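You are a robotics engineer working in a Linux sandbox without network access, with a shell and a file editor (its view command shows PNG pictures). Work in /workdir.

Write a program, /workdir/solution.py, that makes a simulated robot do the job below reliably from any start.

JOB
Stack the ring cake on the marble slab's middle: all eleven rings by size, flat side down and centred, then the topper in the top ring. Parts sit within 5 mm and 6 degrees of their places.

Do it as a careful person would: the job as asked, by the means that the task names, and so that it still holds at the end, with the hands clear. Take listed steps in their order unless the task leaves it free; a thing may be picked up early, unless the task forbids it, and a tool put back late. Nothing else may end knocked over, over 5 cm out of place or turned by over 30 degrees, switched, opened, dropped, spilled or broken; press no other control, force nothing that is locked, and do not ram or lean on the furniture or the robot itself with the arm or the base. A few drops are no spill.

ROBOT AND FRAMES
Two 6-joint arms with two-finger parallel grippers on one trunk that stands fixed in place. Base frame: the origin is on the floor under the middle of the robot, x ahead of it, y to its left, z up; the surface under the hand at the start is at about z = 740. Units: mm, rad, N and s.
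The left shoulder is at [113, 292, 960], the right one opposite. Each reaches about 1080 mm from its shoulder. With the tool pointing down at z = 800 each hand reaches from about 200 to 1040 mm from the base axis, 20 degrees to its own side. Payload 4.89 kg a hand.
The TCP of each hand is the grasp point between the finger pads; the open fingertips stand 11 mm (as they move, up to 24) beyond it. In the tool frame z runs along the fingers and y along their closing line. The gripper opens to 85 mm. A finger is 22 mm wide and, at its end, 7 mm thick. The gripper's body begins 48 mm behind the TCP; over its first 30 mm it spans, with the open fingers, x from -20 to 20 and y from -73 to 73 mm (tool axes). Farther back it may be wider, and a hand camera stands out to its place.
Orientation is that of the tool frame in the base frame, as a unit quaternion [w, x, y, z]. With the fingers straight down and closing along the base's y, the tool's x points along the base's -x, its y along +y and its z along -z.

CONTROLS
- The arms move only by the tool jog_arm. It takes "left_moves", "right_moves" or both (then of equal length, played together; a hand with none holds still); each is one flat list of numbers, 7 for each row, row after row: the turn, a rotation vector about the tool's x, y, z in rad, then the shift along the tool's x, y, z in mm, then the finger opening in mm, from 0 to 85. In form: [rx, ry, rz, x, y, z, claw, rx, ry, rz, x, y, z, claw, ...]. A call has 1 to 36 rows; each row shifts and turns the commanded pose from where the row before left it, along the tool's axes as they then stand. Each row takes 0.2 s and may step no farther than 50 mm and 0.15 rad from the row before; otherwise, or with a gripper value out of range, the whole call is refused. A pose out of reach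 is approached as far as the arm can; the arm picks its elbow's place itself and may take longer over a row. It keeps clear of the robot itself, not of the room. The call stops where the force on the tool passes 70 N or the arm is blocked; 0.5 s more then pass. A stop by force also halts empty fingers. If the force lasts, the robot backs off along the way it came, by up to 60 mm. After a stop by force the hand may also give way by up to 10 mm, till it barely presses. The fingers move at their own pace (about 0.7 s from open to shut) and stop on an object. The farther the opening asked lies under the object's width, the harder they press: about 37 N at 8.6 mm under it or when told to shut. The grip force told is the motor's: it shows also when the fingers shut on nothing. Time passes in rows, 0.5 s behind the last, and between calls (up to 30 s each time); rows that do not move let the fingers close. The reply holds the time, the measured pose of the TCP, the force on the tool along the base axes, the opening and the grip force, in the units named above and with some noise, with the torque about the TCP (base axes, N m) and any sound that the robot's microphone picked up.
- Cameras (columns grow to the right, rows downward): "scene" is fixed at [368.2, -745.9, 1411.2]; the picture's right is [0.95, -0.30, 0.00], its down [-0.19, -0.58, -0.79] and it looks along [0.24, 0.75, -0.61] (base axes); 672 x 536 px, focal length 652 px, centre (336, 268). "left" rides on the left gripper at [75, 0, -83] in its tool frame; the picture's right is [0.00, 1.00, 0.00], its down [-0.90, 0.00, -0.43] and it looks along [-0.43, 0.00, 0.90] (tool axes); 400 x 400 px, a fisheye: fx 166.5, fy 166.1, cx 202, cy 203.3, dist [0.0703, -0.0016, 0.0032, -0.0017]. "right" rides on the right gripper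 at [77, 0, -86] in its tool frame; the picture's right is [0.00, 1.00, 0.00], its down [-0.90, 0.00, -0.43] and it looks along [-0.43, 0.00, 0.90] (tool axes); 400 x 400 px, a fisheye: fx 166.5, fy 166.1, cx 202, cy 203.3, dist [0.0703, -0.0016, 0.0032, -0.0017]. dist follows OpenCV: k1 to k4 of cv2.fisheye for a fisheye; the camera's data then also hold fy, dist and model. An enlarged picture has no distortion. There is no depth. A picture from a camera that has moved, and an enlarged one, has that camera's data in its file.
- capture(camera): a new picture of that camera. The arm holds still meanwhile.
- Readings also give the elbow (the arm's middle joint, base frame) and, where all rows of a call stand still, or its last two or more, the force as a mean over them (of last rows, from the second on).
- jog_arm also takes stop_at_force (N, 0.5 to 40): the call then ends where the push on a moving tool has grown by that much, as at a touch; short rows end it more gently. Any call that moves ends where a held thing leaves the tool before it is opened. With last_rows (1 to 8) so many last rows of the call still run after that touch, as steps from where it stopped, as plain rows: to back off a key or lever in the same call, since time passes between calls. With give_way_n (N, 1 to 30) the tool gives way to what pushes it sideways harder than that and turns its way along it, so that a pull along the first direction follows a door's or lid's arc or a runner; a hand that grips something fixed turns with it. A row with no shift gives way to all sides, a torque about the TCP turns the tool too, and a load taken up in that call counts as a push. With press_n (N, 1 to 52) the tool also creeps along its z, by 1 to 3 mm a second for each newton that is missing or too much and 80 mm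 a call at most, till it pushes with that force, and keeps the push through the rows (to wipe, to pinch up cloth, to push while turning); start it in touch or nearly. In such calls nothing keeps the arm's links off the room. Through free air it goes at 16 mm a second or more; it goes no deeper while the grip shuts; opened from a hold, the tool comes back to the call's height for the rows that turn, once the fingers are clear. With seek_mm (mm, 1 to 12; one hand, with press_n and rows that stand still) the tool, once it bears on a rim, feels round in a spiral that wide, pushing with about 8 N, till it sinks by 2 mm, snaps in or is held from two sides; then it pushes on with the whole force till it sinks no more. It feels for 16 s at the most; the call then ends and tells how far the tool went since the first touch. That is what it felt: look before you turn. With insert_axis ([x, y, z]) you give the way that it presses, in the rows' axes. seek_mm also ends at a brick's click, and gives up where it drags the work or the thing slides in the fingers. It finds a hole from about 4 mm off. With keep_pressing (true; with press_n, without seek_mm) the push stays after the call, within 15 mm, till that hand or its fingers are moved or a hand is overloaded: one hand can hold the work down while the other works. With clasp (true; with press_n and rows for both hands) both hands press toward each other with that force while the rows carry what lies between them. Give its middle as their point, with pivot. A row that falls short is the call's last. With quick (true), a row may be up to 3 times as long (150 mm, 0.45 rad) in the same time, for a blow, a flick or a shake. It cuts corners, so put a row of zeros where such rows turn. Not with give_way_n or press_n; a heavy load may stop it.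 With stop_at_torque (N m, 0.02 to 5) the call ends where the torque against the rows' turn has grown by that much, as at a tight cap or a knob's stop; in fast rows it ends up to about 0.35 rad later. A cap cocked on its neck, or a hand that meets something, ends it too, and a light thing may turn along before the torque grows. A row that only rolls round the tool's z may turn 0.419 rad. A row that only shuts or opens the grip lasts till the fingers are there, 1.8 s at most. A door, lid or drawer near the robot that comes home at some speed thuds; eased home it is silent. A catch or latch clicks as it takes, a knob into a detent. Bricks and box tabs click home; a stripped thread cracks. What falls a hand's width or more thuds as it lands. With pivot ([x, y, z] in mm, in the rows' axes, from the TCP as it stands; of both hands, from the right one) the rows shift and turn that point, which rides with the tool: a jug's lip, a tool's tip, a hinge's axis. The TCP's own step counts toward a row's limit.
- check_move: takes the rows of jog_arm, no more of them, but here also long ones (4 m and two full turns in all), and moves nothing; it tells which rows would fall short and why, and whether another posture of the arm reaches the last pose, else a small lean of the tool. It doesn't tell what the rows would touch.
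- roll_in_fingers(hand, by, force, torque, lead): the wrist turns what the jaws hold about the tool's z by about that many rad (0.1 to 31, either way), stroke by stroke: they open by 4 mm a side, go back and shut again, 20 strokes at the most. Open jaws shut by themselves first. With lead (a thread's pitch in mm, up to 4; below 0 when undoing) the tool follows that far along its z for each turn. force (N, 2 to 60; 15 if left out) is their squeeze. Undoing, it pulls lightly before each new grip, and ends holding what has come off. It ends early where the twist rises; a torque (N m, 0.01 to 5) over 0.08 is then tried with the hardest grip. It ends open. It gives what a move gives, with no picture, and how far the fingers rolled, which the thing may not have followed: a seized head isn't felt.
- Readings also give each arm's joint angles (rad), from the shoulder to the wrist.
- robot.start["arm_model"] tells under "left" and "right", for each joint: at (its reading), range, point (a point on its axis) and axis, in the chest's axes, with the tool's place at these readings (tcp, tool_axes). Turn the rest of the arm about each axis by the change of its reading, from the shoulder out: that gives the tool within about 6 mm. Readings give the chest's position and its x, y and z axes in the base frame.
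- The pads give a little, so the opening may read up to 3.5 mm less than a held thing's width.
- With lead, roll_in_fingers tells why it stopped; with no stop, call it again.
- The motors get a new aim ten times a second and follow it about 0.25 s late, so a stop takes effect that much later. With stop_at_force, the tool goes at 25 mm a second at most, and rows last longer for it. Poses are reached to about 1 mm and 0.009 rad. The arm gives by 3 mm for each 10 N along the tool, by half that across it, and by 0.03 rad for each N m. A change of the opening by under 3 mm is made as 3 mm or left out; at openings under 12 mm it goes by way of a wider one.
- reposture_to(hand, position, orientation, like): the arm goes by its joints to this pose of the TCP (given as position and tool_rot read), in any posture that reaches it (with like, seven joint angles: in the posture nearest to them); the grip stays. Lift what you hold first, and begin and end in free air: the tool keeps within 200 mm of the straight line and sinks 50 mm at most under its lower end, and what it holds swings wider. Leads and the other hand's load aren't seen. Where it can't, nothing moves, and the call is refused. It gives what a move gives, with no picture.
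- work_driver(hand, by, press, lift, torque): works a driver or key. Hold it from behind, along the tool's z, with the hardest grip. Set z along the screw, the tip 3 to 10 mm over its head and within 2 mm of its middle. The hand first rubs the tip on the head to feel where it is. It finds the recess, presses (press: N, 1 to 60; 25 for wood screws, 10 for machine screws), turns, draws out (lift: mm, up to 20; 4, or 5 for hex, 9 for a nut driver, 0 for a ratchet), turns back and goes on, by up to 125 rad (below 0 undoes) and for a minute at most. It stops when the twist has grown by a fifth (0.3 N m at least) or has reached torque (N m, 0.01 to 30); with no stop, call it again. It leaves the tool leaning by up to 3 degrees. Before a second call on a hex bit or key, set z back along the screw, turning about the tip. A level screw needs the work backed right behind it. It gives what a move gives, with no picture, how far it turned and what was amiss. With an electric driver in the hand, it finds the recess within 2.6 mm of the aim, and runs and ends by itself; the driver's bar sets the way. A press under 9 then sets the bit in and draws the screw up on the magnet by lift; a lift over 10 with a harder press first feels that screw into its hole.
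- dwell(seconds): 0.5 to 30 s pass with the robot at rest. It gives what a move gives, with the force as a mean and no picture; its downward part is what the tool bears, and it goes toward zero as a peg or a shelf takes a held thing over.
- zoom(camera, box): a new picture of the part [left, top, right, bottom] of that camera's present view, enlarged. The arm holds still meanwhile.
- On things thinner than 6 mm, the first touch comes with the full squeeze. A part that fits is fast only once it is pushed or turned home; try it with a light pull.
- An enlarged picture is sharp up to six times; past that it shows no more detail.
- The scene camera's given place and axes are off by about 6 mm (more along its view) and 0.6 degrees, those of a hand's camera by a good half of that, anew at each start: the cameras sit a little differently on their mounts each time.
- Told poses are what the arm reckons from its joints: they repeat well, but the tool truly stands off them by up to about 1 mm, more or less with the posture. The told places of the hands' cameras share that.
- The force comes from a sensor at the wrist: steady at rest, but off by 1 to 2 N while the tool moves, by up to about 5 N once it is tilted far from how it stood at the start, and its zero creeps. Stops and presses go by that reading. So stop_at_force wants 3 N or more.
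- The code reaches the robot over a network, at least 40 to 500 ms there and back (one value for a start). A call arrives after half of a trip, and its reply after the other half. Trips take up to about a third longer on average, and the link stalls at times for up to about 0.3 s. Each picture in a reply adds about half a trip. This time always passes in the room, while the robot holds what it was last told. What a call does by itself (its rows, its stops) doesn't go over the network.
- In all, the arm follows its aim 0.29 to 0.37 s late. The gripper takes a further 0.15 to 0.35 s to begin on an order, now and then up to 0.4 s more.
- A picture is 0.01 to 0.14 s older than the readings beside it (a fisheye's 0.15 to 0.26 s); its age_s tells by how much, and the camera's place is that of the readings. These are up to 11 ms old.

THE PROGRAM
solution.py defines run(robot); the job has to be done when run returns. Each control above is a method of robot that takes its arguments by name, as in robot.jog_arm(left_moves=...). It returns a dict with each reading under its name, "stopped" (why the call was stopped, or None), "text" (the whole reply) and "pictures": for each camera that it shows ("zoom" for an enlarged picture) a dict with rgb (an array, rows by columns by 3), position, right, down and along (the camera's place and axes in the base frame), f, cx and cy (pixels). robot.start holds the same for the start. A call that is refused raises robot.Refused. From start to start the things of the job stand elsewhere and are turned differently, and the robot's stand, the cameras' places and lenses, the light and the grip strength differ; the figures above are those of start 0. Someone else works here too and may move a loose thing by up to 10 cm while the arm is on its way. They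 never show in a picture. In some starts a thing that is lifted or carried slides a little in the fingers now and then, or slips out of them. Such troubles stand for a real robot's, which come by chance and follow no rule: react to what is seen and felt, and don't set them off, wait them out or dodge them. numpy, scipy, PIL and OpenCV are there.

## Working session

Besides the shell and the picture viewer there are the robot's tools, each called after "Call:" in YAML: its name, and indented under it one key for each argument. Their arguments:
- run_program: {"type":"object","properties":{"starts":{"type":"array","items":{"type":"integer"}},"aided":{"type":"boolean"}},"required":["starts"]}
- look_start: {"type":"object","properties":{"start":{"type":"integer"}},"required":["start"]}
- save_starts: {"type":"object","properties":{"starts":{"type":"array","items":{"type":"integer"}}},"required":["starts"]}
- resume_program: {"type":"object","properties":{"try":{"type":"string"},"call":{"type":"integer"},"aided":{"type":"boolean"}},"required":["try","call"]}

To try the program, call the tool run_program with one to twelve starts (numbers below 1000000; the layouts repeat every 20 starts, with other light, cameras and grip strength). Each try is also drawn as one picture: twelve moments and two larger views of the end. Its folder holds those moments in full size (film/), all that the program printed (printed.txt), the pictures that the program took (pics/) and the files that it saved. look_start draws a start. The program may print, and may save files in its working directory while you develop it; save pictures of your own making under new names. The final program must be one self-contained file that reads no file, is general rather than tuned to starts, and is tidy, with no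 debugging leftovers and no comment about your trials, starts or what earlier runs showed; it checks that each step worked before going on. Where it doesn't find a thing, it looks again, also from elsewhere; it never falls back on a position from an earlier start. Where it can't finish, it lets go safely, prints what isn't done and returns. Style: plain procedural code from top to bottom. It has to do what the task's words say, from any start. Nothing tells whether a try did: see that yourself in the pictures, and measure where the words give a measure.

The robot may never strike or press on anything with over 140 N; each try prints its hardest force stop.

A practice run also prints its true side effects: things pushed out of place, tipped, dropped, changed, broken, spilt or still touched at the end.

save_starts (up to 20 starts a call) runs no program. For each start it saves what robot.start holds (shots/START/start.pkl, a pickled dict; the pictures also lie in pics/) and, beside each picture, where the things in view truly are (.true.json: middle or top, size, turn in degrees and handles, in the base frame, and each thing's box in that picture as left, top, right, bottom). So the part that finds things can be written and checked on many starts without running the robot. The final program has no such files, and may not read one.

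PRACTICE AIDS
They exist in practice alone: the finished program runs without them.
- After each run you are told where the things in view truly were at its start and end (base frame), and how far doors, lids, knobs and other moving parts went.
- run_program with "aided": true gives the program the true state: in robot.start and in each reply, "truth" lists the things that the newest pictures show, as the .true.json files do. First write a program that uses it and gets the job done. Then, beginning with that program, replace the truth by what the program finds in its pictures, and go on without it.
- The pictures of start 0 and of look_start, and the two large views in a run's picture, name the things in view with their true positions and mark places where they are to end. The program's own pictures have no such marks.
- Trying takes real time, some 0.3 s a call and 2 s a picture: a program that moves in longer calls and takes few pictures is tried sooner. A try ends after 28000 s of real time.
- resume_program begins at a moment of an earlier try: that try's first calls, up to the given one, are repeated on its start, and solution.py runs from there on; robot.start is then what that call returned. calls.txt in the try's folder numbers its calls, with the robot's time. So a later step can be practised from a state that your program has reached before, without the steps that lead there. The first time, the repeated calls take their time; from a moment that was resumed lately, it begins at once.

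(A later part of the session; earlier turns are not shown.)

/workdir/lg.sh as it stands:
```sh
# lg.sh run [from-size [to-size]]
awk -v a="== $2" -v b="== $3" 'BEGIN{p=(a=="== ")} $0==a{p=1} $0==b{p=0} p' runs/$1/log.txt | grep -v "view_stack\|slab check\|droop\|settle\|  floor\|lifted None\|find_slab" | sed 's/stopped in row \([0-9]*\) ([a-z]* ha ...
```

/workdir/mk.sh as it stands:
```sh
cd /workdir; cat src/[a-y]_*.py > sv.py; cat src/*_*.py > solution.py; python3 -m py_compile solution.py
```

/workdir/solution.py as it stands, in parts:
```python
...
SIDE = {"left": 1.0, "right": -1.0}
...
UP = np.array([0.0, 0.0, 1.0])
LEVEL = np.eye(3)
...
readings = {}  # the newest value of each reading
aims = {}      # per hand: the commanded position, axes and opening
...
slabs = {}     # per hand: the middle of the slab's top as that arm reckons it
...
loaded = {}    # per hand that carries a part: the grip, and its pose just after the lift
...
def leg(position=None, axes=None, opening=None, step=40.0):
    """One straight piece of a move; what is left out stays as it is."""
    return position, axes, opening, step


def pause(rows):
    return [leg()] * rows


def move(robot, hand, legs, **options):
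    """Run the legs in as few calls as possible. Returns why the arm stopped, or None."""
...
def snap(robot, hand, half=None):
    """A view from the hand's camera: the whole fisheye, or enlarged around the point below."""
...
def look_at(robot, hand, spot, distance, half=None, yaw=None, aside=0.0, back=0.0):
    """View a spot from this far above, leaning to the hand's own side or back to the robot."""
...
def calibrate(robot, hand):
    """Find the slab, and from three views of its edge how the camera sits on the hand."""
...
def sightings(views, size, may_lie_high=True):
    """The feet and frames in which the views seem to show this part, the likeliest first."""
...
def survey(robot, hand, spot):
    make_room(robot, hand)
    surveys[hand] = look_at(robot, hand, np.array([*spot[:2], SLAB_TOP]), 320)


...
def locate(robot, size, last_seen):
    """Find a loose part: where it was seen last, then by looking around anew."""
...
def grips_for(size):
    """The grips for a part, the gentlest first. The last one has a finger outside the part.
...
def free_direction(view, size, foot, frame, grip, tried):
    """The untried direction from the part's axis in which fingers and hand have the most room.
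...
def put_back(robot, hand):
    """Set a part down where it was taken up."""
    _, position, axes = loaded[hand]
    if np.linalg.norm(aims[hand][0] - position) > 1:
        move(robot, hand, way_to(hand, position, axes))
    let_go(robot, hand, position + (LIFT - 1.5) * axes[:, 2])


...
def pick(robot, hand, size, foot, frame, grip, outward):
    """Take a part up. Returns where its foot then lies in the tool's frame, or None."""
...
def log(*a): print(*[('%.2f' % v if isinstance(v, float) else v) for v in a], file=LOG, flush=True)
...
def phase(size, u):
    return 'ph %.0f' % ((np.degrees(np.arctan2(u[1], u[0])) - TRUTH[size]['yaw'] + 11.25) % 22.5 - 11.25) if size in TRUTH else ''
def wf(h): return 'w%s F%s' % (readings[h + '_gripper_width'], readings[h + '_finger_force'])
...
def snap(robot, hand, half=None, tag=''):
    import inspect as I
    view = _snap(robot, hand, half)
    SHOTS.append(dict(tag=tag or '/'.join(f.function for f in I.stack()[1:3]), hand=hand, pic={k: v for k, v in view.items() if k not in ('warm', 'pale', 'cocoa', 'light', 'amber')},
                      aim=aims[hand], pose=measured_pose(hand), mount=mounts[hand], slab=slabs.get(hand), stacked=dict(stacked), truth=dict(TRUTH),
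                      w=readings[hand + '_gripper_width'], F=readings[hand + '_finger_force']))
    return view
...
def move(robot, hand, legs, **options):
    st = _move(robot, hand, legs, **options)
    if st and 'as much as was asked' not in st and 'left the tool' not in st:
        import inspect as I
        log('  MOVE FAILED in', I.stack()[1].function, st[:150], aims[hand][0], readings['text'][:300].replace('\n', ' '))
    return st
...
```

View /workdir/runs/041_start16/film.png

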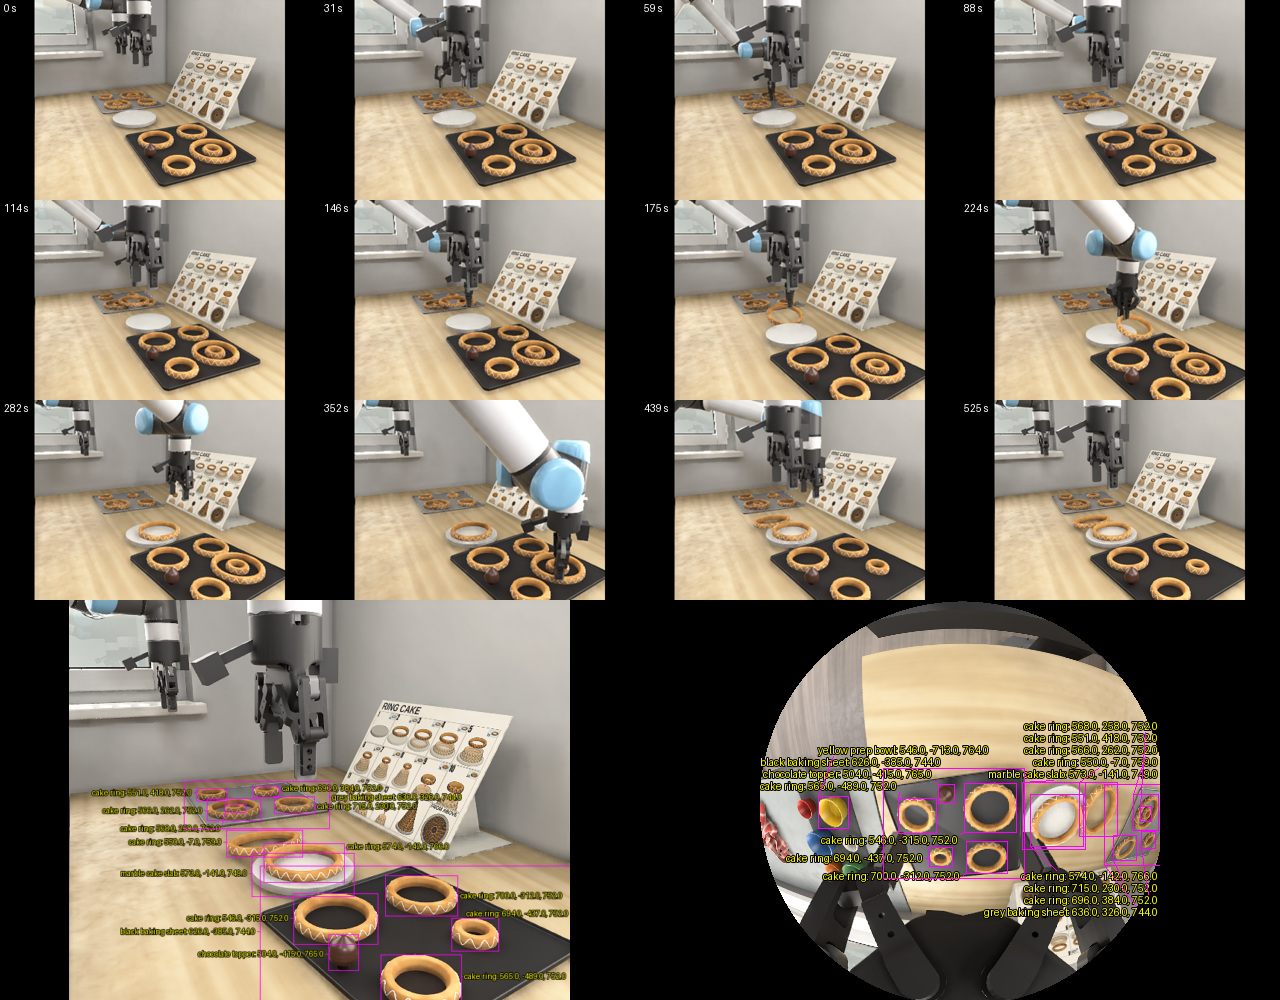

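```bash
cd /workdir; cat > probe15.py <<'E'
def build_cake(robot):
    for hand in ("right", "left"):
        calibrate(robot, hand)
        survey(robot, hand, slabs[hand][:2] + (40, SIDE[hand] * 290))
    for size in (150, 140):
        spot = None; first = None
        for cmd in (12.6, 12.0, 11.4, 10.8, 10.0):
            if spot is None: found = locate(robot, size, None)
            else:
                view = look_at(robot, hand, spot, 216, 80); poses = sightings([view], size, False)
                found = (view, poses[0][0], LEVEL) if poses else None
                log('   after', TRUTH[size]['size'] if size in TRUTH else None)
                if min(TRUTH[size]['size'][:2]) < size * 0.965: break
            if not found: break
            view, foot, frame = found; hand = view['hand']; spot = foot
            grip = dict(grips_for(size)[-1], tight=cmd)
            d = free_direction(view, size, foot, frame, grip, [])
            held = pick(robot, hand, size, foot, frame, grip, d)
            if held is None: move(robot, hand, [leg(opening=grip['clear'])]); continue
            position, axes, _ = aims[hand]; loaded[hand] = (grip, position, axes)
            r = [wf(hand)]
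            for k in range(4):
                readings.update(robot.dwell(seconds=0.5)); r.append(wf(hand))
            snap(robot, hand); t0 = TRUTH[size]['tilt']
            move(robot, hand, [leg(position + 50 * UP, step=15), leg(position + [-150, 0, 70], step=25), leg(position + 50 * UP, step=25)] + pause(3)); r.append(wf(hand))
            snap(robot, hand)
            log('PROBE', size, cmd, phase(size, d), ' '.join(r), 'tilt', t0, TRUTH[size]['tilt'])
            move(robot, hand, [leg(position, step=10)])
            put_back(robot, hand)
E
sh mk.sh; cat probe15.py >> solution.py
```

```text
(no output)
```

Call:
run_program:
  starts: [16,8,7,13,5,4]
  aided: true

```text
start 16: the program ran to its end; ended at 364 s after 202 calls; force stops 0; side effects: none; picture: runs/042_start16/film.png
truly, at the start (base frame, mm): marble cake slab middle [577.0, 41.0, 749.0], turned -91.0 degrees; cake ring middle [696.0, 384.0, 752.0], turned 88.0 degrees; cake ring middle [692.0, -332.0, 752.0], turned 128.0 degrees; cake ring middle [568.0, 258.0, 752.0], turned 168.0 degrees; cake ring middle [568.0, -187.0, 752.0], turned -152.0 degrees; cake ring middle [714.0, -183.0, 752.0], turned -112.0 degrees; cake ring middle [715.0, 233.0, 752.0], turned -72.0 degrees; cake ring middle [556.0, -360.0, 752.0], turned -32.0 degrees; cake ring middle [551.0, 418.0, 752.0], turned 8.0 degrees; cake ring middle [696.0, 384.0, 752.0], turned 48.0 degrees; cake ring middle [692.0, -332.0, 752.0], turned 88.0 degrees; cake ring middle [568.0, 258.0, 752.0], turned 128.0 degrees; chocolate topper middle [509.0, -274.0, 765.0], turned 88.0 degrees; grey baking sheet middle [636.0, 326.0, 744.0], turned -92.0 degrees; black baking sheet middle [635.0, -263.0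, 744.0], turned -92.0 degrees; ring cake leaflet middle [918.0, 8.0, 873.0], turned -88.0 degrees
truly, at the end (base frame, mm): marble cake slab middle [577.0, 41.0, 749.0], turned -91.0 degrees; cake ring middle [698.0, 380.0, 752.0], turned 88.0 degrees; cake ring middle [688.0, -323.0, 752.0], turned 119.0 degrees; cake ring middle [568.0, 258.0, 752.0], turned 168.0 degrees; cake ring middle [568.0, -187.0, 752.0], turned -152.0 degrees; cake ring middle [714.0, -183.0, 752.0], turned -112.0 degrees; cake ring middle [715.0, 233.0, 752.0], turned -72.0 degrees; cake ring middle [556.0, -360.0, 752.0], turned -32.0 degrees; cake ring middle [551.0, 418.0, 752.0], turned 8.0 degrees; cake ring middle [699.0, 381.0, 752.0], turned 45.0 degrees; cake ring middle [694.0, -331.0, 752.0], turned 88.0 degrees; cake ring middle [568.0, 258.0, 752.0], turned 128.0 degrees; chocolate topper middle [509.0, -274.0, 765.0], turned 88.0 degrees; grey baking sheet middle [636.0, 326.0, 744.0], turned -92.0 degrees; black baking sheet middle [635.0, -263.0, 744.0], turned -92.0 degrees; yellow prep bowl middle [546.0, -713.0, 764.0], turned 90.0 degrees
The cake is stacked.

start 8: the program ran to its end; ended at 392 s after 190 calls; force stops 0; side effects: cake ring1 broken; picture: runs/042_start8/film.png
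truly, at the start (base frame, mm): marble cake slab middle [583.0, -69.0, 749.0], turned 172.0 degrees; cake ring middle [739.0, 286.0, 752.0], turned 94.0 degrees; cake ring middle [747.0, -428.0, 752.0], turned 128.0 degrees; cake ring middle [625.0, 148.0, 752.0], turned 174.0 degrees; cake ring middle [621.0, -284.0, 752.0], turned -152.0 degrees; cake ring middle [767.0, -279.0, 752.0], turned -112.0 degrees; cake ring middle [774.0, 139.0, 752.0], turned -66.0 degrees; cake ring middle [611.0, -458.0, 752.0], turned -32.0 degrees; cake ring middle [581.0, 298.0, 752.0], turned 156.0 degrees; cake ring middle [739.0, 286.0, 752.0], turned 54.0 degrees; cake ring middle [747.0, -428.0, 752.0], turned 88.0 degrees; cake ring middle [625.0, 148.0, 752.0], turned 134.0 degrees; chocolate topper middle [563.0, -373.0, 765.0], turned 88.0 degrees; grey baking sheet middle [686.0, 222.0, 744.0], turned -86.0 degrees; black baking sheet middle [689.0, -360.0, 744.0], turned -92.0 degrees
truly, at the end (base frame, mm): marble cake slab middle [583.0, -69.0, 749.0], turned 172.0 degrees; cake ring middle [724.0, 284.0, 752.0], turned 103.0 degrees; cake ring middle [751.0, -430.0, 752.0], turned 132.0 degrees; cake ring middle [625.0, 148.0, 752.0], turned 174.0 degrees; cake ring middle [621.0, -284.0, 752.0], turned -152.0 degrees; cake ring middle [767.0, -279.0, 752.0], turned -112.0 degrees; cake ring middle [774.0, 139.0, 752.0], turned -66.0 degrees; cake ring middle [611.0, -458.0, 752.0], turned -32.0 degrees; cake ring middle [581.0, 298.0, 752.0], turned 156.0 degrees; cake ring middle [735.0, 287.0, 752.0], turned 54.0 degrees; cake ring middle [748.0, -428.0, 752.0], turned 89.0 degrees; cake ring middle [625.0, 148.0, 752.0], turned 134.0 degrees; chocolate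 topper middle [563.0, -373.0, 765.0], turned 88.0 degrees; black baking sheet middle [689.0, -360.0, 744.0], turned -92.0 degrees; grey baking sheet middle [686.0, 222.0, 744.0], turned -86.0 degrees
The cake is stacked.

start 7: the program ran to its end; ended at 288 s after 156 calls; force stops 0; side effects: cake ring1 broken; picture: runs/042_start7/film.png
truly, at the start (base frame, mm): marble cake slab middle [546.0, -78.0, 749.0], turned -83.0 degrees; cake ring middle [695.0, 290.0, 752.0], turned 91.0 degrees; cake ring middle [698.0, -421.0, 752.0], turned 130.0 degrees; cake ring middle [574.0, 157.0, 752.0], turned 171.0 degrees; cake ring middle [568.0, -281.0, 752.0], turned -150.0 degrees; cake ring middle [714.0, -271.0, 752.0], turned -110.0 degrees; cake ring middle [723.0, 140.0, 752.0], turned -69.0 degrees; cake ring middle [563.0, -455.0, 752.0], turned -30.0 degrees; cake ring middle [549.0, 316.0, 752.0], turned 11.0 degrees; cake ring middle [695.0, 290.0, 752.0], turned 51.0 degrees; cake ring middle [698.0, -421.0, 752.0], turned 90.0 degrees; cake ring middle [574.0, 157.0, 752.0], turned 131.0 degrees; chocolate topper middle [513.0, -371.0, 765.0], turned 90.0 degrees; grey baking sheet middle [639.0, 228.0, 744.0], turned -89.0 degrees; black baking sheet middle [638.0, -355.0, 744.0], turned -90.0 degrees; ring cake leaflet middle [918.0, -148.0, 873.0], turned -91.0 degrees
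truly, at the end (base frame, mm): marble cake slab middle [546.0, -78.0, 749.0], turned -83.0 degrees; cake ring middle [702.0, 283.0, 752.0], turned 90.0 degrees; cake ring middle [688.0, -417.0, 752.0], turned 136.0 degrees; cake ring middle [574.0, 157.0, 752.0], turned 171.0 degrees; cake ring middle [568.0, -281.0, 752.0], turned -150.0 degrees; cake ring middle [714.0, -271.0, 752.0], turned -110.0 degrees; cake ring middle [723.0, 140.0, 752.0], turned -69.0 degrees; cake ring middle [563.0, -455.0, 752.0], turned -30.0 degrees; cake ring middle [549.0, 316.0, 752.0], turned 11.0 degrees; cake ring middle [697.0, 288.0, 752.0], turned 51.0 degrees; cake ring middle [686.0, -426.0, 752.0], turned 93.0 degrees; cake ring middle [574.0, 157.0, 752.0], turned 131.0 degrees; chocolate topper middle [513.0, -371.0, 765.0], turned 90.0 degrees; black baking sheet middle [638.0, -355.0, 744.0], turned -90.0 degrees; grey baking sheet middle [639.0, 228.0, 744.0], turned -89.0 degrees
The cake is stacked.

start 13: the program ran to its end; ended at 414 s after 202 calls; force stops 0; side effects: cake ring0 broken; cake ring1 broken; picture: runs/042_start13/film.png
truly, at the start (base frame, mm): marble cake slab middle [606.0, -6.0, 749.0], turned -88.0 degrees; cake ring middle [695.0, 326.0, 752.0], turned 88.0 degrees; cake ring middle [698.0, -371.0, 752.0], turned 130.0 degrees; cake ring middle [567.0, 199.0, 752.0], turned 168.0 degrees; cake ring middle [568.0, -231.0, 752.0], turned -150.0 degrees; cake ring middle [714.0, -221.0, 752.0], turned -110.0 degrees; cake ring middle [715.0, 175.0, 752.0], turned -72.0 degrees; cake ring middle [563.0, -405.0, 752.0], turned -30.0 degrees; cake ring middle [550.0, 360.0, 752.0], turned 8.0 degrees; cake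 ring middle [695.0, 326.0, 752.0], turned 48.0 degrees; cake ring middle [698.0, -371.0, 752.0], turned 90.0 degrees; cake ring middle [567.0, 199.0, 752.0], turned 128.0 degrees; chocolate topper middle [513.0, -321.0, 765.0], turned 90.0 degrees; black baking sheet middle [638.0, -305.0, 744.0], turned -90.0 degrees; grey baking sheet middle [635.0, 267.0, 744.0], turned -92.0 degrees; ring cake leaflet middle [914.0, -26.0, 873.0], turned -90.0 degrees
truly, at the end (base frame, mm): marble cake slab middle [606.0, -6.0, 749.0], turned -88.0 degrees; cake ring middle [720.0, 322.0, 752.0], turned 97.0 degrees; cake ring middle [720.0, -372.0, 752.0], turned 125.0 degrees; cake ring middle [567.0, 199.0, 752.0], turned 168.0 degrees; cake ring middle [568.0, -231.0, 752.0], turned -150.0 degrees; cake ring middle [714.0, -221.0, 752.0], turned -110.0 degrees; cake ring middle [715.0, 175.0, 752.0], turned -72.0 degrees; cake ring middle [563.0, -405.0, 752.0], turned -30.0 degrees; cake ring middle [550.0, 360.0, 752.0], turned 8.0 degrees; cake ring middle [698.0, 327.0, 752.0], turned 48.0 degrees; cake ring middle [698.0, -373.0, 752.0], turned 89.0 degrees; cake ring middle [567.0, 199.0, 752.0], turned 128.0 degrees; chocolate topper middle [513.0, -321.0, 765.0], turned 90.0 degrees; black baking sheet middle [638.0, -305.0, 744.0], turned -90.0 degrees; grey baking sheet middle [635.0, 267.0, 744.0], turned -92.0 degrees
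The cake is stacked.

start 5: the program ran to its end; ended at 341 s after 168 calls; force stops 0; side effects: cake ring1 broken; picture: runs/042_start5/film.png
truly, at the start (base frame, mm): marble cake slab middle [592.0, -10.0, 749.0], turned -90.0 degrees; cake ring middle [746.0, 325.0, 752.0], turned 90.0 degrees; cake ring middle [743.0, -375.0, 752.0], turned 128.0 degrees; cake ring middle [622.0, 195.0, 752.0], turned 170.0 degrees; cake ring middle [619.0, -230.0, 752.0], turned -152.0 degrees; cake ring middle [765.0, -226.0, 752.0], turned -112.0 degrees; cake ring middle [770.0, 175.0, 752.0], turned -70.0 degrees; cake ring middle [607.0, -404.0, 752.0], turned -32.0 degrees; cake ring middle [600.0, 355.0, 752.0], turned 10.0 degrees; cake ring middle [746.0, 325.0, 752.0], turned 50.0 degrees; cake ring middle [743.0, -375.0, 752.0], turned 88.0 degrees; cake ring middle [622.0, 195.0, 752.0], turned 130.0 degrees; chocolate topper middle [560.0, -318.0, 765.0], turned 88.0 degrees; grey baking sheet middle [688.0, 265.0, 744.0], turned -90.0 degrees; black baking sheet middle [686.0, -307.0, 744.0], turned -92.0 degrees
truly, at the end (base frame, mm): marble cake slab middle [592.0, -10.0, 749.0], turned -90.0 degrees; cake ring middle [741.0, 326.0, 752.0], turned 88.0 degrees; cake ring middle [744.0, -373.0, 752.0], turned 125.0 degrees; cake ring middle [622.0, 195.0, 752.0], turned 170.0 degrees; cake ring middle [619.0, -230.0, 752.0], turned -152.0 degrees; cake ring middle [765.0, -226.0, 752.0], turned -112.0 degrees; cake ring middle [770.0, 175.0, 752.0], turned -70.0 degrees; cake ring middle [607.0, -404.0, 752.0], turned -32.0 degrees; cake ring middle [600.0, 355.0, 752.0], turned 10.0 degrees; cake ring middle [739.0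, 327.0, 752.0], turned 50.0 degrees; cake ring middle [745.0, -373.0, 752.0], turned 88.0 degrees; cake ring middle [622.0, 195.0, 752.0], turned 130.0 degrees; chocolate topper middle [560.0, -318.0, 765.0], turned 88.0 degrees; black baking sheet middle [686.0, -307.0, 744.0], turned -92.0 degrees; grey baking sheet middle [688.0, 265.0, 744.0], turned -90.0 degrees
The cake is stacked.

start 4: the program ran to its end; ended at 358 s after 192 calls; force stops 0; side effects: cake ring0 broken; cake ring1 broken; picture: runs/042_start4/film.png
truly, at the start (base frame, mm): marble cake slab middle [549.0, 81.0, 749.0], turned -100.0 degrees; cake ring middle [700.0, 439.0, 752.0], turned 90.0 degrees; cake ring middle [698.0, -271.0, 752.0], turned 130.0 degrees; cake ring middle [576.0, 309.0, 752.0], turned 170.0 degrees; cake ring middle [568.0, -131.0, 752.0], turned -150.0 degrees; cake ring middle [714.0, -121.0, 752.0], turned -110.0 degrees; cake ring middle [723.0, 289.0, 752.0], turned -70.0 degrees; cake ring middle [563.0, -305.0, 752.0], turned -30.0 degrees; cake ring middle [552.0, 495.0, 752.0], turned -11.0 degrees; cake ring middle [700.0, 439.0, 752.0], turned 50.0 degrees; cake ring middle [698.0, -271.0, 752.0], turned 90.0 degrees; cake ring middle [576.0, 309.0, 752.0], turned 130.0 degrees; chocolate topper middle [513.0, -221.0, 765.0], turned 90.0 degrees; black baking sheet middle [638.0, -205.0, 744.0], turned -90.0 degrees; grey baking sheet middle [642.0, 379.0, 744.0], turned -90.0 degrees
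truly, at the end (base frame, mm): marble cake slab middle [549.0, 81.0, 749.0], turned -100.0 degrees; cake ring middle [699.0, 438.0, 752.0], turned 89.0 degrees; cake ring middle [700.0, -271.0, 752.0], turned 131.0 degrees; cake ring middle [576.0, 309.0, 752.0], turned 170.0 degrees; cake ring middle [568.0, -131.0, 752.0], turned -150.0 degrees; cake ring middle [714.0, -121.0, 752.0], turned -110.0 degrees; cake ring middle [723.0, 289.0, 752.0], turned -70.0 degrees; cake ring middle [563.0, -305.0, 752.0], turned -30.0 degrees; cake ring middle [552.0, 495.0, 752.0], turned -11.0 degrees; cake ring middle [700.0, 438.0, 752.0], turned 48.0 degrees; cake ring middle [701.0, -268.0, 752.0], turned 89.0 degrees; cake ring middle [576.0, 309.0, 752.0], turned 130.0 degrees; chocolate topper middle [513.0, -221.0, 765.0], turned 90.0 degrees; grey baking sheet middle [642.0, 379.0, 744.0], turned -90.0 degrees; black baking sheet middle [638.0, -205.0, 744.0], turned -90.0 degrees; yellow prep bowl middle [546.0, -663.0, 764.0], turned 90.0 degrees
The cake is stacked.
```

```bash
cd /workdir; for r in runs/042_*; do echo $r; grep "PROBE\|after" $r/log.txt | awk '/PROBE/{printf "\n%s", $0} /after/{printf " -> %s %s", $2,$3}' | sed 's/PROBE //; s/ F/\//g; s/ w/ /g'; echo; done
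```

```text
runs/042_start13

150 12.60 ph -1 14.4/5.8 14.1/4.7 14.1/4.4 14.1/5.2 14.1/4.8 14.4/5.7 tilt 2 15 -> [150.0, 150.0,
150 12.00 ph -1 14.1/7.5 13.6/6.9 13.6/6.3 13.6/6.0 13.6/6.0 13.6/6.2 tilt 1 1 -> [150.0, 150.0,
150 11.40 ph -1 13.6/8.1 13.1/6.9 13.1/6.9 13.1/6.5 13.1/6.3 13.1/6.2 tilt 1 1 -> [150.0, 150.0,
150 10.80 ph -1 13.1/7.3 12.8/7.4 12.8/7.1 12.8/6.8 13.1/7.2 12.8/6.8 tilt 2 2 -> [150.0, 150.0,
150 10.00 ph -3 12.5/10.1 12.5/8.5 12.0/8.3 12.0/8.3 12.0/8.5 12.0/8.2 tilt 0 0
140 12.60 ph 1 14.1/5.2 14.1/5.3 14.1/5.0 14.1/5.0 14.1/4.7 14.1/4.8 tilt 1 1 -> [140.0, 140.0,
140 12.00 ph -0 13.6/7.2 13.6/6.9 13.1/6.7 13.1/6.6 13.1/6.7 13.1/6.7 tilt 1 1 -> [140.0, 140.0,
140 11.40 ph 0 13.1/7.4 13.1/7.3 13.1/7.8 13.1/7.0 13.1/6.7 13.1/7.3 tilt 1 1 -> [140.0, 140.0,
140 10.80 ph 2 13.1/7.1 12.8/6.5 13.1/6.8 13.1/6.3 13.1/7.0 13.1/6.9 tilt 1 2 -> [140.0, 140.0,
140 10.00 ph 3 12.8/9.0 12.8/7.8 12.8/7.4 12.8/8.1 12.8/7.3 12.8/7.3 tilt 0 0
runs/042_start16

150 12.60 ph -3 14.8/5.0 14.8/5.9 14.8/4.9 14.8/5.0 14.8/5.0 14.4/5.1 tilt 15 24 -> [150.0, 150.0,
150 12.00 ph -5 14.8/5.6 14.8/4.9 14.4/4.4 14.4/4.7 14.4/4.8 14.4/5.0 tilt 15 23 -> [150.0, 150.0,
150 11.40 ph -1 14.4/6.7 14.0/5.5 14.0/5.7 14.0/5.9 14.0/5.3 14.0/5.7 tilt 2 2 -> [150.0, 150.0,
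150 10.80 ph -0 14.0/8.3 13.7/7.6 13.7/6.6 13.7/7.3 13.7/7.0 13.7/6.9 tilt 1 1 -> [150.0, 150.0,
150 10.00 ph -1 13.7/8.3 13.3/7.3 13.3/7.1 13.3/7.0 13.3/7.0 13.3/6.9 tilt 1 1
140 12.60 ph -0 14.4/4.3 14.4/5.0 14.8/4.1 14.8/4.7 14.8/5.0 14.4/4.2 tilt 16 24 -> [140.0, 140.0,
140 12.00 ph 3 14.0/5.5 14.0/5.0 14.0/4.9 14.0/4.6 14.0/4.6 14.0/4.3 tilt 1 2 -> [140.0, 140.0,
140 11.40 ph 1 14.0/5.6 14.0/5.5 14.0/5.3 14.0/5.5 14.0/5.5 14.0/5.0 tilt 1 2 -> [140.0, 140.0,
140 10.80 ph 2 13.7/6.5 13.7/6.6 13.7/6.2 13.7/6.6 13.7/6.5 13.3/6.2 tilt 1 1 -> [140.0, 140.0,
140 10.00 ph 1 13.3/7.2 13.3/7.5 13.3/7.1 13.3/7.1 13.3/6.8 13.0/7.2 tilt 1 1
runs/042_start4

150 12.60 ph -3 14.0/7.9 14.5/4.7 14.5/4.9 14.5/4.5 14.5/4.2 14.5/5.0 tilt 15 23 -> [150.0, 150.0,
150 12.00 ph -0 14.0/7.7 13.6/6.7 13.6/6.6 13.6/6.0 13.6/6.2 13.6/6.2 tilt 1 1 -> [150.0, 150.0,
150 11.40 ph -1 13.6/9.2 13.1/5.5 13.6/5.9 13.6/6.2 13.1/5.6 13.1/6.3 tilt 1 1 -> [150.0, 150.0,
150 10.80 ph -1 13.1/10.0 12.9/8.9 12.9/8.3 12.9/7.6 12.9/7.6 12.4/7.7 tilt 1 1 -> [150.0, 150.0,
140 12.60 ph 0 14.0/6.0 14.0/5.0 14.0/4.9 14.0/5.0 14.0/4.5 14.0/4.6 tilt 1 1 -> [140.0, 140.0,
140 12.00 ph -2 13.6/7.1 13.6/6.5 13.6/6.2 13.6/6.7 13.6/6.6 13.6/6.8 tilt 1 1 -> [140.0, 140.0,
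140 11.40 ph 0 13.1/7.3 13.1/7.7 13.1/6.5 13.1/7.2 13.1/6.8 13.1/7.0 tilt 1 1 -> [140.0, 140.0,
140 10.80 ph -0 13.1/7.1 13.1/6.9 12.9/7.4 12.9/7.5 12.9/7.6 12.9/7.0 tilt 1 1 -> [140.0, 140.0,
140 10.00 ph 0 12.4/9.7 12.0/10.6 12.0/6.4 12.4/5.8 12.4/6.6 12.4/6.5 tilt 1 1
runs/042_start5

150 12.60 ph -0 14.0/6.9 14.0/6.5 14.0/6.3 13.5/6.4 13.5/6.6 14.0/6.4 tilt 1 4 -> [150.0, 150.0,
150 12.00 ph -1 13.5/7.6 13.5/7.6 13.5/6.9 13.5/7.2 13.5/7.7 13.5/7.0 tilt 1 1 -> [150.0, 150.0,
150 11.40 ph -0 13.3/10.0 13.3/6.3 13.3/6.4 13.3/6.5 13.3/6.8 13.3/6.4 tilt 1 1 -> [150.0, 150.0, -> [150.0, 150.0,
140 12.60 ph -0 14.0/5.3 14.0/6.1 14.0/5.9 14.0/6.0 14.0/5.9 14.0/5.6 tilt 1 1 -> [140.0, 140.0,
140 12.00 ph 3 13.5/5.8 13.5/6.5 13.5/6.6 13.5/5.9 13.5/6.1 13.5/6.2 tilt 1 1 -> [140.0, 140.0,
140 11.40 ph 1 13.3/8.7 13.3/8.4 13.3/8.3 13.3/8.1 13.3/7.6 13.3/6.5 tilt 1 1 -> [140.0, 140.0, -> [140.0, 140.0,
140 10.00 ph 0 12.5/10.6 12.5/10.2 12.5/10.2 12.5/9.6 12.5/9.7 12.0/9.5 tilt 1 1
runs/042_start7

150 12.60 ph -1 13.4/6.6 13.4/6.8 13.4/6.1 13.4/6.4 13.4/6.6 13.4/6.2 tilt 1 1 -> [150.0, 150.0,
150 12.00 ph 1 13.1/7.3 13.1/7.2 13.1/7.6 13.1/7.3 13.1/6.8 13.1/7.4 tilt 0 0 -> [150.0, 150.0, -> [150.0, 150.0, -> [150.0, 150.0,
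140 12.60 ph -1 14.1/6.4 14.1/6.5 14.1/6.8 14.1/6.4 14.1/5.6 14.1/6.4 tilt 1 1 -> [140.0, 140.0,
140 12.00 ph -3 13.1/8.2 13.1/8.1 13.1/8.0 13.1/7.8 13.1/7.7 13.1/7.4 tilt 1 1 -> [140.0, 140.0,
140 11.40 ph 1 13.1/9.3 12.8/8.6 12.8/8.1 12.8/8.2 12.8/7.6 12.8/8.1 tilt 0 0 -> [140.0, 140.0, -> [140.0, 140.0,
140 10.00 ph -0 12.2/7.2 12.2/7.9 12.2/8.3 12.2/8.1 12.2/8.5 12.2/8.4 tilt 1 1
runs/042_start8

150 12.60 ph 0 14.4/5.6 14.0/4.7 14.0/4.6 14.0/5.6 14.4/4.9 14.4/5.2 tilt 11 23 -> [150.0, 150.0,
150 12.00 ph -3 14.0/5.9 14.0/4.6 14.0/5.0 14.0/5.4 14.0/5.0 14.0/5.6 tilt 5 14 -> [150.0, 150.0,
150 11.40 ph -3 14.0/7.0 13.6/6.6 13.6/6.7 13.6/6.9 13.6/6.6 13.6/6.4 tilt 1 1 -> [150.0, 150.0,
150 10.80 ph -7 13.2/9.1 12.8/8.1 12.8/7.6 12.8/8.2 12.8/7.3 12.4/5.7 tilt 1 4 -> [150.0, 150.0,
140 12.60 ph -1 14.4/5.5 14.0/5.4 14.0/4.8 14.0/4.7 14.0/4.8 14.0/4.8 tilt 1 1 -> [140.0, 140.0,
140 12.00 ph 1 14.0/6.0 14.0/5.5 14.0/5.6 14.0/6.0 14.0/6.0 14.0/6.2 tilt 1 1 -> [140.0, 140.0,
140 11.40 ph -0 14.0/6.7 13.6/7.1 13.6/6.8 13.6/6.7 13.6/6.5 13.6/7.2 tilt 1 1 -> [140.0, 140.0,
140 10.80 ph -1 13.6/7.5 13.6/7.5 13.6/7.6 13.6/7.3 13.6/7.1 13.6/7.4 tilt 4 4 -> [140.0, 140.0,
140 10.00 ph 1 13.2/10.2 12.8/8.9 12.8/8.8 12.8/8.5 12.8/8.1 12.4/8.1 tilt 0 0
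```

```bash
cd /workdir; sh lg.sh 041_start14 | cut -c1-110; sh lg.sh 041_start15 130 | cut -c1-110; sh lg.sh 041_start17 70 | cut -c1-110; python3 - <<'E'
import cv2,numpy as np
ims=[cv2.imread(f'/workdir/runs/041_start{k}/film.png')[600:1000,60:580] for k in (14,15,17)]
cv2.imwrite('/workdir/pics/a.png',np.hstack(ims))
E
```

```text
right calib [ 0.1 -0.7 -0.2] [-1.3 3.9 1.9] share 1.00 err [-0.2 -0.9]
left calib [ 1.8 -0.6 -2.7] [ 3.1 -0.6 -0.3] share 1.00 err [ 0. -0.]
== 150
 inspect 150 left [697.4 271.9 742.8] tilt 0.1 wider 0.7 share 1.00 err [-0.6 -0. -1.2] tt 0
 last pinch dir -114 ph -1 [ 1.5 -0.5 -0. ] wider 1.2 share 0.75 err [ 0.9 -0.6]
 held true [-0.1 66.3 18.6] tilt 1 
 over None w14.4 F4.9 true [ 0.9 65.6 36.5] tilt 10 off [1. 5.] z [757.0, 802.0] tilt 10
 over None w12.5 F0.0 true [-51. 39.6 48.3] tilt 0 off [ 47. -32.] z [758.0, 774.0] tilt 0
 LOST
 flat [ 46.9 -32.4 0. ] wider 0.9 share 1.00 off [ 47. -32.] z [758.0, 774.0] tilt 0
 seat [ 46.4 -32.2 -1.2] tilt 0.5 wider 0.5 share 1.00
 last pinch dir 107 ph -2 [ 0.6 -0.1 0. ] wider 1.4 share 0.70 err [ 0.2 -0.7]
 held true [ 0.7 -66.7 19.6] tilt 1 
 over None w14.0 F5.6 true [ 0.8 -67.4 21.6] tilt 0 off [-1. -1.] z [787.0, 804.0] tilt 0
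 down None [0. 0. 0.] [0.0, -0.5, -0.1] w14.0 F5.7
 flat [-0.3 -0.2 0. ] wider 1.0 share 1.00 off [-1. -1.] z [758.0, 774.0] tilt 0
 seat [-0.4 0. -1.1] tilt 0.6 wider 0.8 share 1.00
== 140
 inspect 140 right [ 698.2 -422.1 743.5] tilt 0.2 wider 0.6 share 1.00 err [ 0.2 -1.1 -0.5] tt 0
 last pinch dir -140 ph 0 [ 0.7 -0.1 0. ] wider 1.9 share 0.73 err [ 0.9 -1.2]
 held true [ 0.3 59.9 18.6] tilt 1 
 over None w14.4 F3.9 true [-0. 60. 19.2] tilt 1 off [-2. -2.] z [802.0, 821.0] tilt 1
 down None [0. 0. 0.] [-0.2, -0.2, -0.1] w14.4 F4.1
 flat [-1.4 -2. 0. ] wider 0.8 share 1.00 off [-2. -2.] z [774.0, 790.0] tilt 0
 seat [-1.4 -2.2 -1.1] tilt 0.1 wider 0.7 share 1.00
== 130
 inspect 130 left [572. 143.1 742.7] tilt 0.2 wider 0.7 share 1.00 err [-0. 0.2 -1.3] tt 0
 last pinch dir -146 ph 0 [ 0.5 -0.8 0. ] wider 1.1 share 0.80 err [ 0.5 -0.7]
 held true [ 0.5 56.8 18.1] tilt 1 
 INJECTED drop at row 6 of 15
 over None w12.1 F0.0 true [ 82.3 111.6 70.6] tilt 25 off [ 0. 100.] z [740.0, 817.0] tilt 25
 LOST
 flat [-1.4 -1.7 0. ] wider 5.8 share 0.86 off [ 0. 100.] z [740.0, 817.0] tilt 25
 inspect: nothing at [572. 143.1 744. ]
 inspect 130 left [572.4 20.9 775.6] tilt 22.1 wider -2.9 share 0.40 err [ -0.8 -12.1 4. ] tt 25
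 inspect 130 left [572.3 20.9 775.8] tilt 21.6 wider -3.1 share 0.41 err [ -1. -12.1 4.2] tt 25
 inspect 130 left [573.1 26.6 769.9] tilt 25.7 wider 1.0 share 0.99 err [ 0.2 0.1 -1.9] tt 25
 last pinch dir -6 ph 1 [ 0.1 1.5 -0. ] wider 1.8 share 0.57 err [ 0.3 -1.9]
 held true [ 0.1 57.9 19.4] tilt 28 
 INJECTED drop at row 2 of 15
 over None w12.9 F0.1 true [-119.6 65.9 74.6] tilt 22 off [ 0. 120.] z [739.0, 812.0] tilt 22
 LOST
 flat [-1.5 -1.7 0. ] wider 5.8 share 1.00 off [ 0. 120.] z [739.0, 812.0] tilt 22
 inspect 130 left [574.6 40.7 762.6] tilt 10.7 wider 7.3 share 0.43 err [ 2.5 -8. -4.5] tt 22
 inspect: nothing at [572.5 43.1 756. ]
 inspect: nothing at [571.2 47.5 768. ]
 inspect: nothing at [573.3 47.3 768. ]
 inspect: nothing at [575.1 -96.6 790. ]
 inspect: nothing at [577.9 45.7 756. ]
 inspect: nothing at [568.3 50.5 756. ]
 inspect: nothing at [570. 48.8 768. ]
 inspect: nothing at [ 728.5 -282.5 790. ]
GAVE UP 130
clock 420.90 pictures 83
== 130
 inspect 130 left [725.4 245.9 742.5] tilt 0.2 wider 1.0 share 1.00 err [ 0.4 -0.1 -1.5] tt 0
 last pinch dir -31 ph 1 [ 0.1 -0.8 -0. ] wider 0.4 share 0.72 err [ 0.5 -0.9]
 held true [ 0.9 56.3 17.2] tilt 0 
 INJECTED drop at row 9 of 15
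 over None w12.7 F0.1 true [-29.2 77.1 50. ] tilt 0 off [-2. 36.] z [790.0, 806.0] tilt 0
 LOST
 flat [ 0.6 -1.5 0. ] wider 5.6 share 0.85 off [-2. 36.] z [790.0, 806.0] tilt 0
 inspect: nothing at [725.4 245.9 744. ]
 inspect 130 left [743.2 74.7 788.3] tilt 0.5 wider 0.9 share 0.96 err [ 0.2 -0.4 -1.7] tt 0
 last pinch dir 13 ph -1 [-0.5 -0.3 0. ] wider 1.9 share 0.50 err [-0.3 -0.6]
 held true [ 0.7 -56.5 16.9] tilt 0 
 INJECTED drop at row 0 of 7
 over None w12.7 F0.0 true [ 36.9 -50.8 50.9] tilt 0 off [-2. 37.] z [790.0, 806.0] tilt 0
 LOST
 flat [ 0.6 -1.4 0. ] wider 5.5 share 0.85 off [-2. 37.] z [790.0, 806.0] tilt 0
 inspect 130 left [743.8 75.2 788.4] tilt 0.5 wider 1.0 share 0.97 err [ 0.9 -0.8 -1.6] tt 0
 last pinch dir 13 ph -0 [-0.2 0. 0. ] wider 1.7 share 0.50 err [ 0.6 -0.7]
 held true [ 0.1 -56.3 18.1] tilt 0 
 INJECTED drop at row 0 of 7
 over None w12.7 F0.0 true [ 37. -50.2 50.9] tilt 0 off [-2. 37.] z [790.0, 806.0] tilt 0
 LOST
 flat [ 0.7 -1.5 0. ] wider 5.4 share 0.85 off [-2. 37.] z [790.0, 806.0] tilt 0
 inspect 130 left [744.1 75.4 788.8] tilt 0.4 wider 0.8 share 0.97 err [ 1.1 -0.6 -1.2] tt 0
 last pinch dir 13 ph -0 [-0.2 0.2 0. ] wider 1.2 share 0.50 err [ 0.9 -0.4]
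 held true [ 0.1 -57.5 19.4] tilt 1 
 INJECTED drop at row 1 of 7
 over None w12.7 F0.0 true [ 36.4 -48.6 50.8] tilt 0 off [ 0. 37.] z [790.0, 806.0] tilt 0
 LOST
 flat [ 0.7 -1.4 0. ] wider 5.4 share 0.84 off [ 0. 37.] z [790.0, 806.0] tilt 0
 inspect 130 left [746.1 75.4 788.3] tilt 0.5 wider 1.2 share 0.97 err [ 1.1 -0.6 -1.7] tt 0
 last pinch dir 13 ph -0 [-0.3 -1. 0. ] wider 1.0 share 0.52 err [ 0.8 -1.6]
 held true [ 0. -56.6 15.9] tilt 0 
 over None w13.9 F7.2 true [ 0.3 -57.2 17.2] tilt 2 off [1. 0.] z [821.0, 844.0] tilt 2
 down None [0. 0. 0.] [0.1, 0.2, 0.8] w13.9 F7.0
 flat [ 0. -0.2 0. ] wider 0.5 share 1.00 off [1. 0.] z [790.0, 806.0] tilt 0
 seat [-0.6 -0.1 -1.3] tilt 0.1 wider 0.7 share 1.00
== 120
 inspect 120 right [ 717.4 -180.2 743.2] tilt 0.2 wider 1.1 share 1.00 err [-0.6 0.8 -0.8] tt 0
 last spread dir -90 ph -8 [ 0.4 -0.8 0. ] wider 1.4 share 0.67 err [-0.2 0. ]
 held true [-0.8 0.3 44.2] tilt 0 
 is_held [ 1.7 -3.3 0.6] share 0.16
 PUT BACK
 down stopped in row 10 (right hand): the force on the tool changed by as much as was asked; the commanded pos
 inspect 120 right [ 716.9 -179.3 743.4] tilt 0.3 wider 0.8 share 1.00 err [-1.1 0.6 -0.6] tt 0
 last spread dir 100 ph 2 [ 0.8 -0.6 0. ] wider -0.5 share 0.62 err [-0.3 0. ]
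 held true [-0. -0.7 9.2] tilt 0 
 is_held [ 0.9 -0.4 -1.8] share 0.76
 INJECTED drop at row 7 of 16
 over None w79.0 F0.1 true [ 35.5 -133.2 93.1] tilt 7 off [ -12. -137.] z [741.0, 778.0] tilt 7
 down None [0. 0. 0.] [0.4, -0.4, -0.3] w79.0 F0.0
 flat [0. 0.8 0. ] wider 6.1 share 1.00 off [ -12. -137.] z [741.0, 778.0] tilt 7
 inspect 120 right [732.5 -96.3 750.8] tilt 7.3 wider 0.7 share 1.00 err [-0.6 0.7 -1.2] tt 7
 RECHECK
 flat [0.1 0.7 0. ] wider 0.6 share 1.00 off [1. 0.] z [790.0, 806.0] tilt 0
 seat [-0.4 0.8 -0.3] tilt 0.4 wider 0.3 share 1.00
 inspect 120 right [732.5 -96.3 751.1] tilt 7.4 wider 0.4 share 1.00 err [-0.7 0.7 -1. ] tt 7
 last spread dir -5 ph 10 [0.7 1.7 0. ] wider 1.0 share 0.69 err [0.2 3.4]
 held true [ 0.5 -0.7 43.2] tilt 7 
 is_held [-0.4 -1.1 0.6] share 0.20
 PUT BACK
 down stopped in row 8 (right hand): the force on the tool changed by as much as was asked; the commanded pose
 inspect 120 right [732.1 -96.2 751. ] tilt 7.4 wider 0.5 share 1.00 err [-1. 0.8 -1. ] tt 7
 last spread dir 165 ph 0 [1.2 1.9 0. ] wider 1.4 share 0.68 err [0.2 3.7]
 held true [-0.9 -0.4 9. ] tilt 8 
 is_held [-1.6 1.2 -1.7] share 0.56
 INJECTED drop at row 7 of 14
 over None w79.0 F0.1 true [90.4 0. 68.2] tilt 41 off [-23. -87.] z [724.0, 846.0] tilt 41
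 down None [0. 0. 0.] [-0.1, -0.7, -0.4] w79.0 F0.0
 flat [1.4 3.4 0. ] wider 4.5 share 0.99 off [-23. -87.] z [724.0, 846.0] tilt 41
 inspect 120 right [723.5 -36.7 774.7] tilt 33.7 wider 7.4 share 0.59 err [ 0.1 7. -3.7] tt 41
 inspect 120 right [722.8 -37.1 775.7] tilt 35.1 wider 7.4 share 0.59 err [-0.6 6.5 -2.8] tt 41
 inspect 120 right [723.2 -37.2 776.3] tilt 35.3 wider 6.9 share 0.59 err [-0.3 6.4 -2.2] tt 41
 inspect 120 right [714.2 -34.7 754.1] tilt 12.1 wider -4.6 share 0.31 err [ -9. 12.1 -23.1] tt 41
 inspect 120 right [723.1 -36.7 775. ] tilt 34.2 wider 7.3 share 0.59 err [-0.3 7. -3.4] tt 41
 inspect: nothing at [726.1 19.8 806. ]
 inspect: nothing at [726.5 61. 806. ]
 inspect 120 right [721.8 -36.5 742.6] tilt 6.4 wider -0.8 share 0.30 err [ 0.4 12. -34.5] tt 41
GAVE UP 120
clock 746.20 pictures 138
== 70
 inspect 70 left [845.3 318.6 742.4] tilt 0.4 wider 1.0 share 1.00 err [-0.6 0.6 -1.6] tt 0
 last spread dir 90 ph -2 [ 0.8 -0.7 0. ] wider 0.6 share 0.71 err [ 0.1 -0.1]
 held true [ 0.3 0.3 17.2] tilt 0 
 is_held [ 0.6 0.3 -1.4] share 0.63
 INJECTED drop at row 2 of 22
 over None w25.2 F0.1 true [-92.1 301.7 188.5] tilt 0 off [ 92. 302.] z [744.0, 760.0] tilt 0
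 down None [0. 0. 0.] [-0.1, -1.2, 0.3] w25.2 F0.0
 flat [-0.7 1. 0. ] wider 7.4 share 1.00 off [ 92. 302.] z [744.0, 760.0] tilt 0
 inspect 70 left [832.3 283. 742.8] tilt 0.7 wider 0.8 share 1.00 err [-0.7 -0. -1.2] tt 0
 RECHECK
 flat [-1.2 1.1 0. ] wider 0.1 share 1.00 off [-2. 2.] z [870.0, 886.0] tilt 0
 seat [-1.8 1.4 -0.6] tilt 0.7 wider 0.4 share 1.00
 inspect 70 left [832.5 283.2 742.4] tilt 0.5 wider 1.0 share 1.00 err [-0.5 0.1 -1.6] tt 0
 last spread dir -90 ph 0 [ 0.5 -0.5 0. ] wider 0.7 share 0.72 err [ 0. -0.3]
 held true [-0.5 -0.2 17.3] tilt 0 
 is_held [ 0.2 0.3 -1.4] share 0.62
 INJECTED drop at row 13 of 21
 over None w24.7 F0.2 true [ 4.5 96.1 171.5] tilt 42 off [-6. 97.] z [736.0, 801.0] tilt 42
 down None [0. 0. 0.] [-0.6, -1.1, 0.1] w24.7 F0.1
 flat [-1.9 -3.6 0. ] wider 7.3 share 1.00 off [-6. 97.] z [736.0, 801.0] tilt 42
 inspect: nothing at [832.5 283.2 744. ]
 inspect 70 left [771.4 -4.1 784.4] tilt 12.3 wider -2.0 share 0.41 err [ 38. -82.6 23.2] tt 42
 inspect 70 left [735.8 70. 754.1] tilt 17.0 wider 1.5 share 0.49 err [ 0.4 -5.7 -7.3] tt 42
 inspect 70 left [734.2 76.6 759.8] tilt 32.6 wider 1.1 share 0.39 err [ 0. -5.7 -2.4] tt 42
 inspect 70 left [733.5 75.9 756.3] tilt 38.1 wider 1.5 share 0.38 err [-0. -6.8 -6.4] tt 42
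 inspect 70 left [766.5 -5.7 752.5] tilt 15.4 wider -3.0 share 0.45 err [ 31.2 -81.6 -8.8] tt 42
GAVE UP 70
clock 989.30 pictures 184
```

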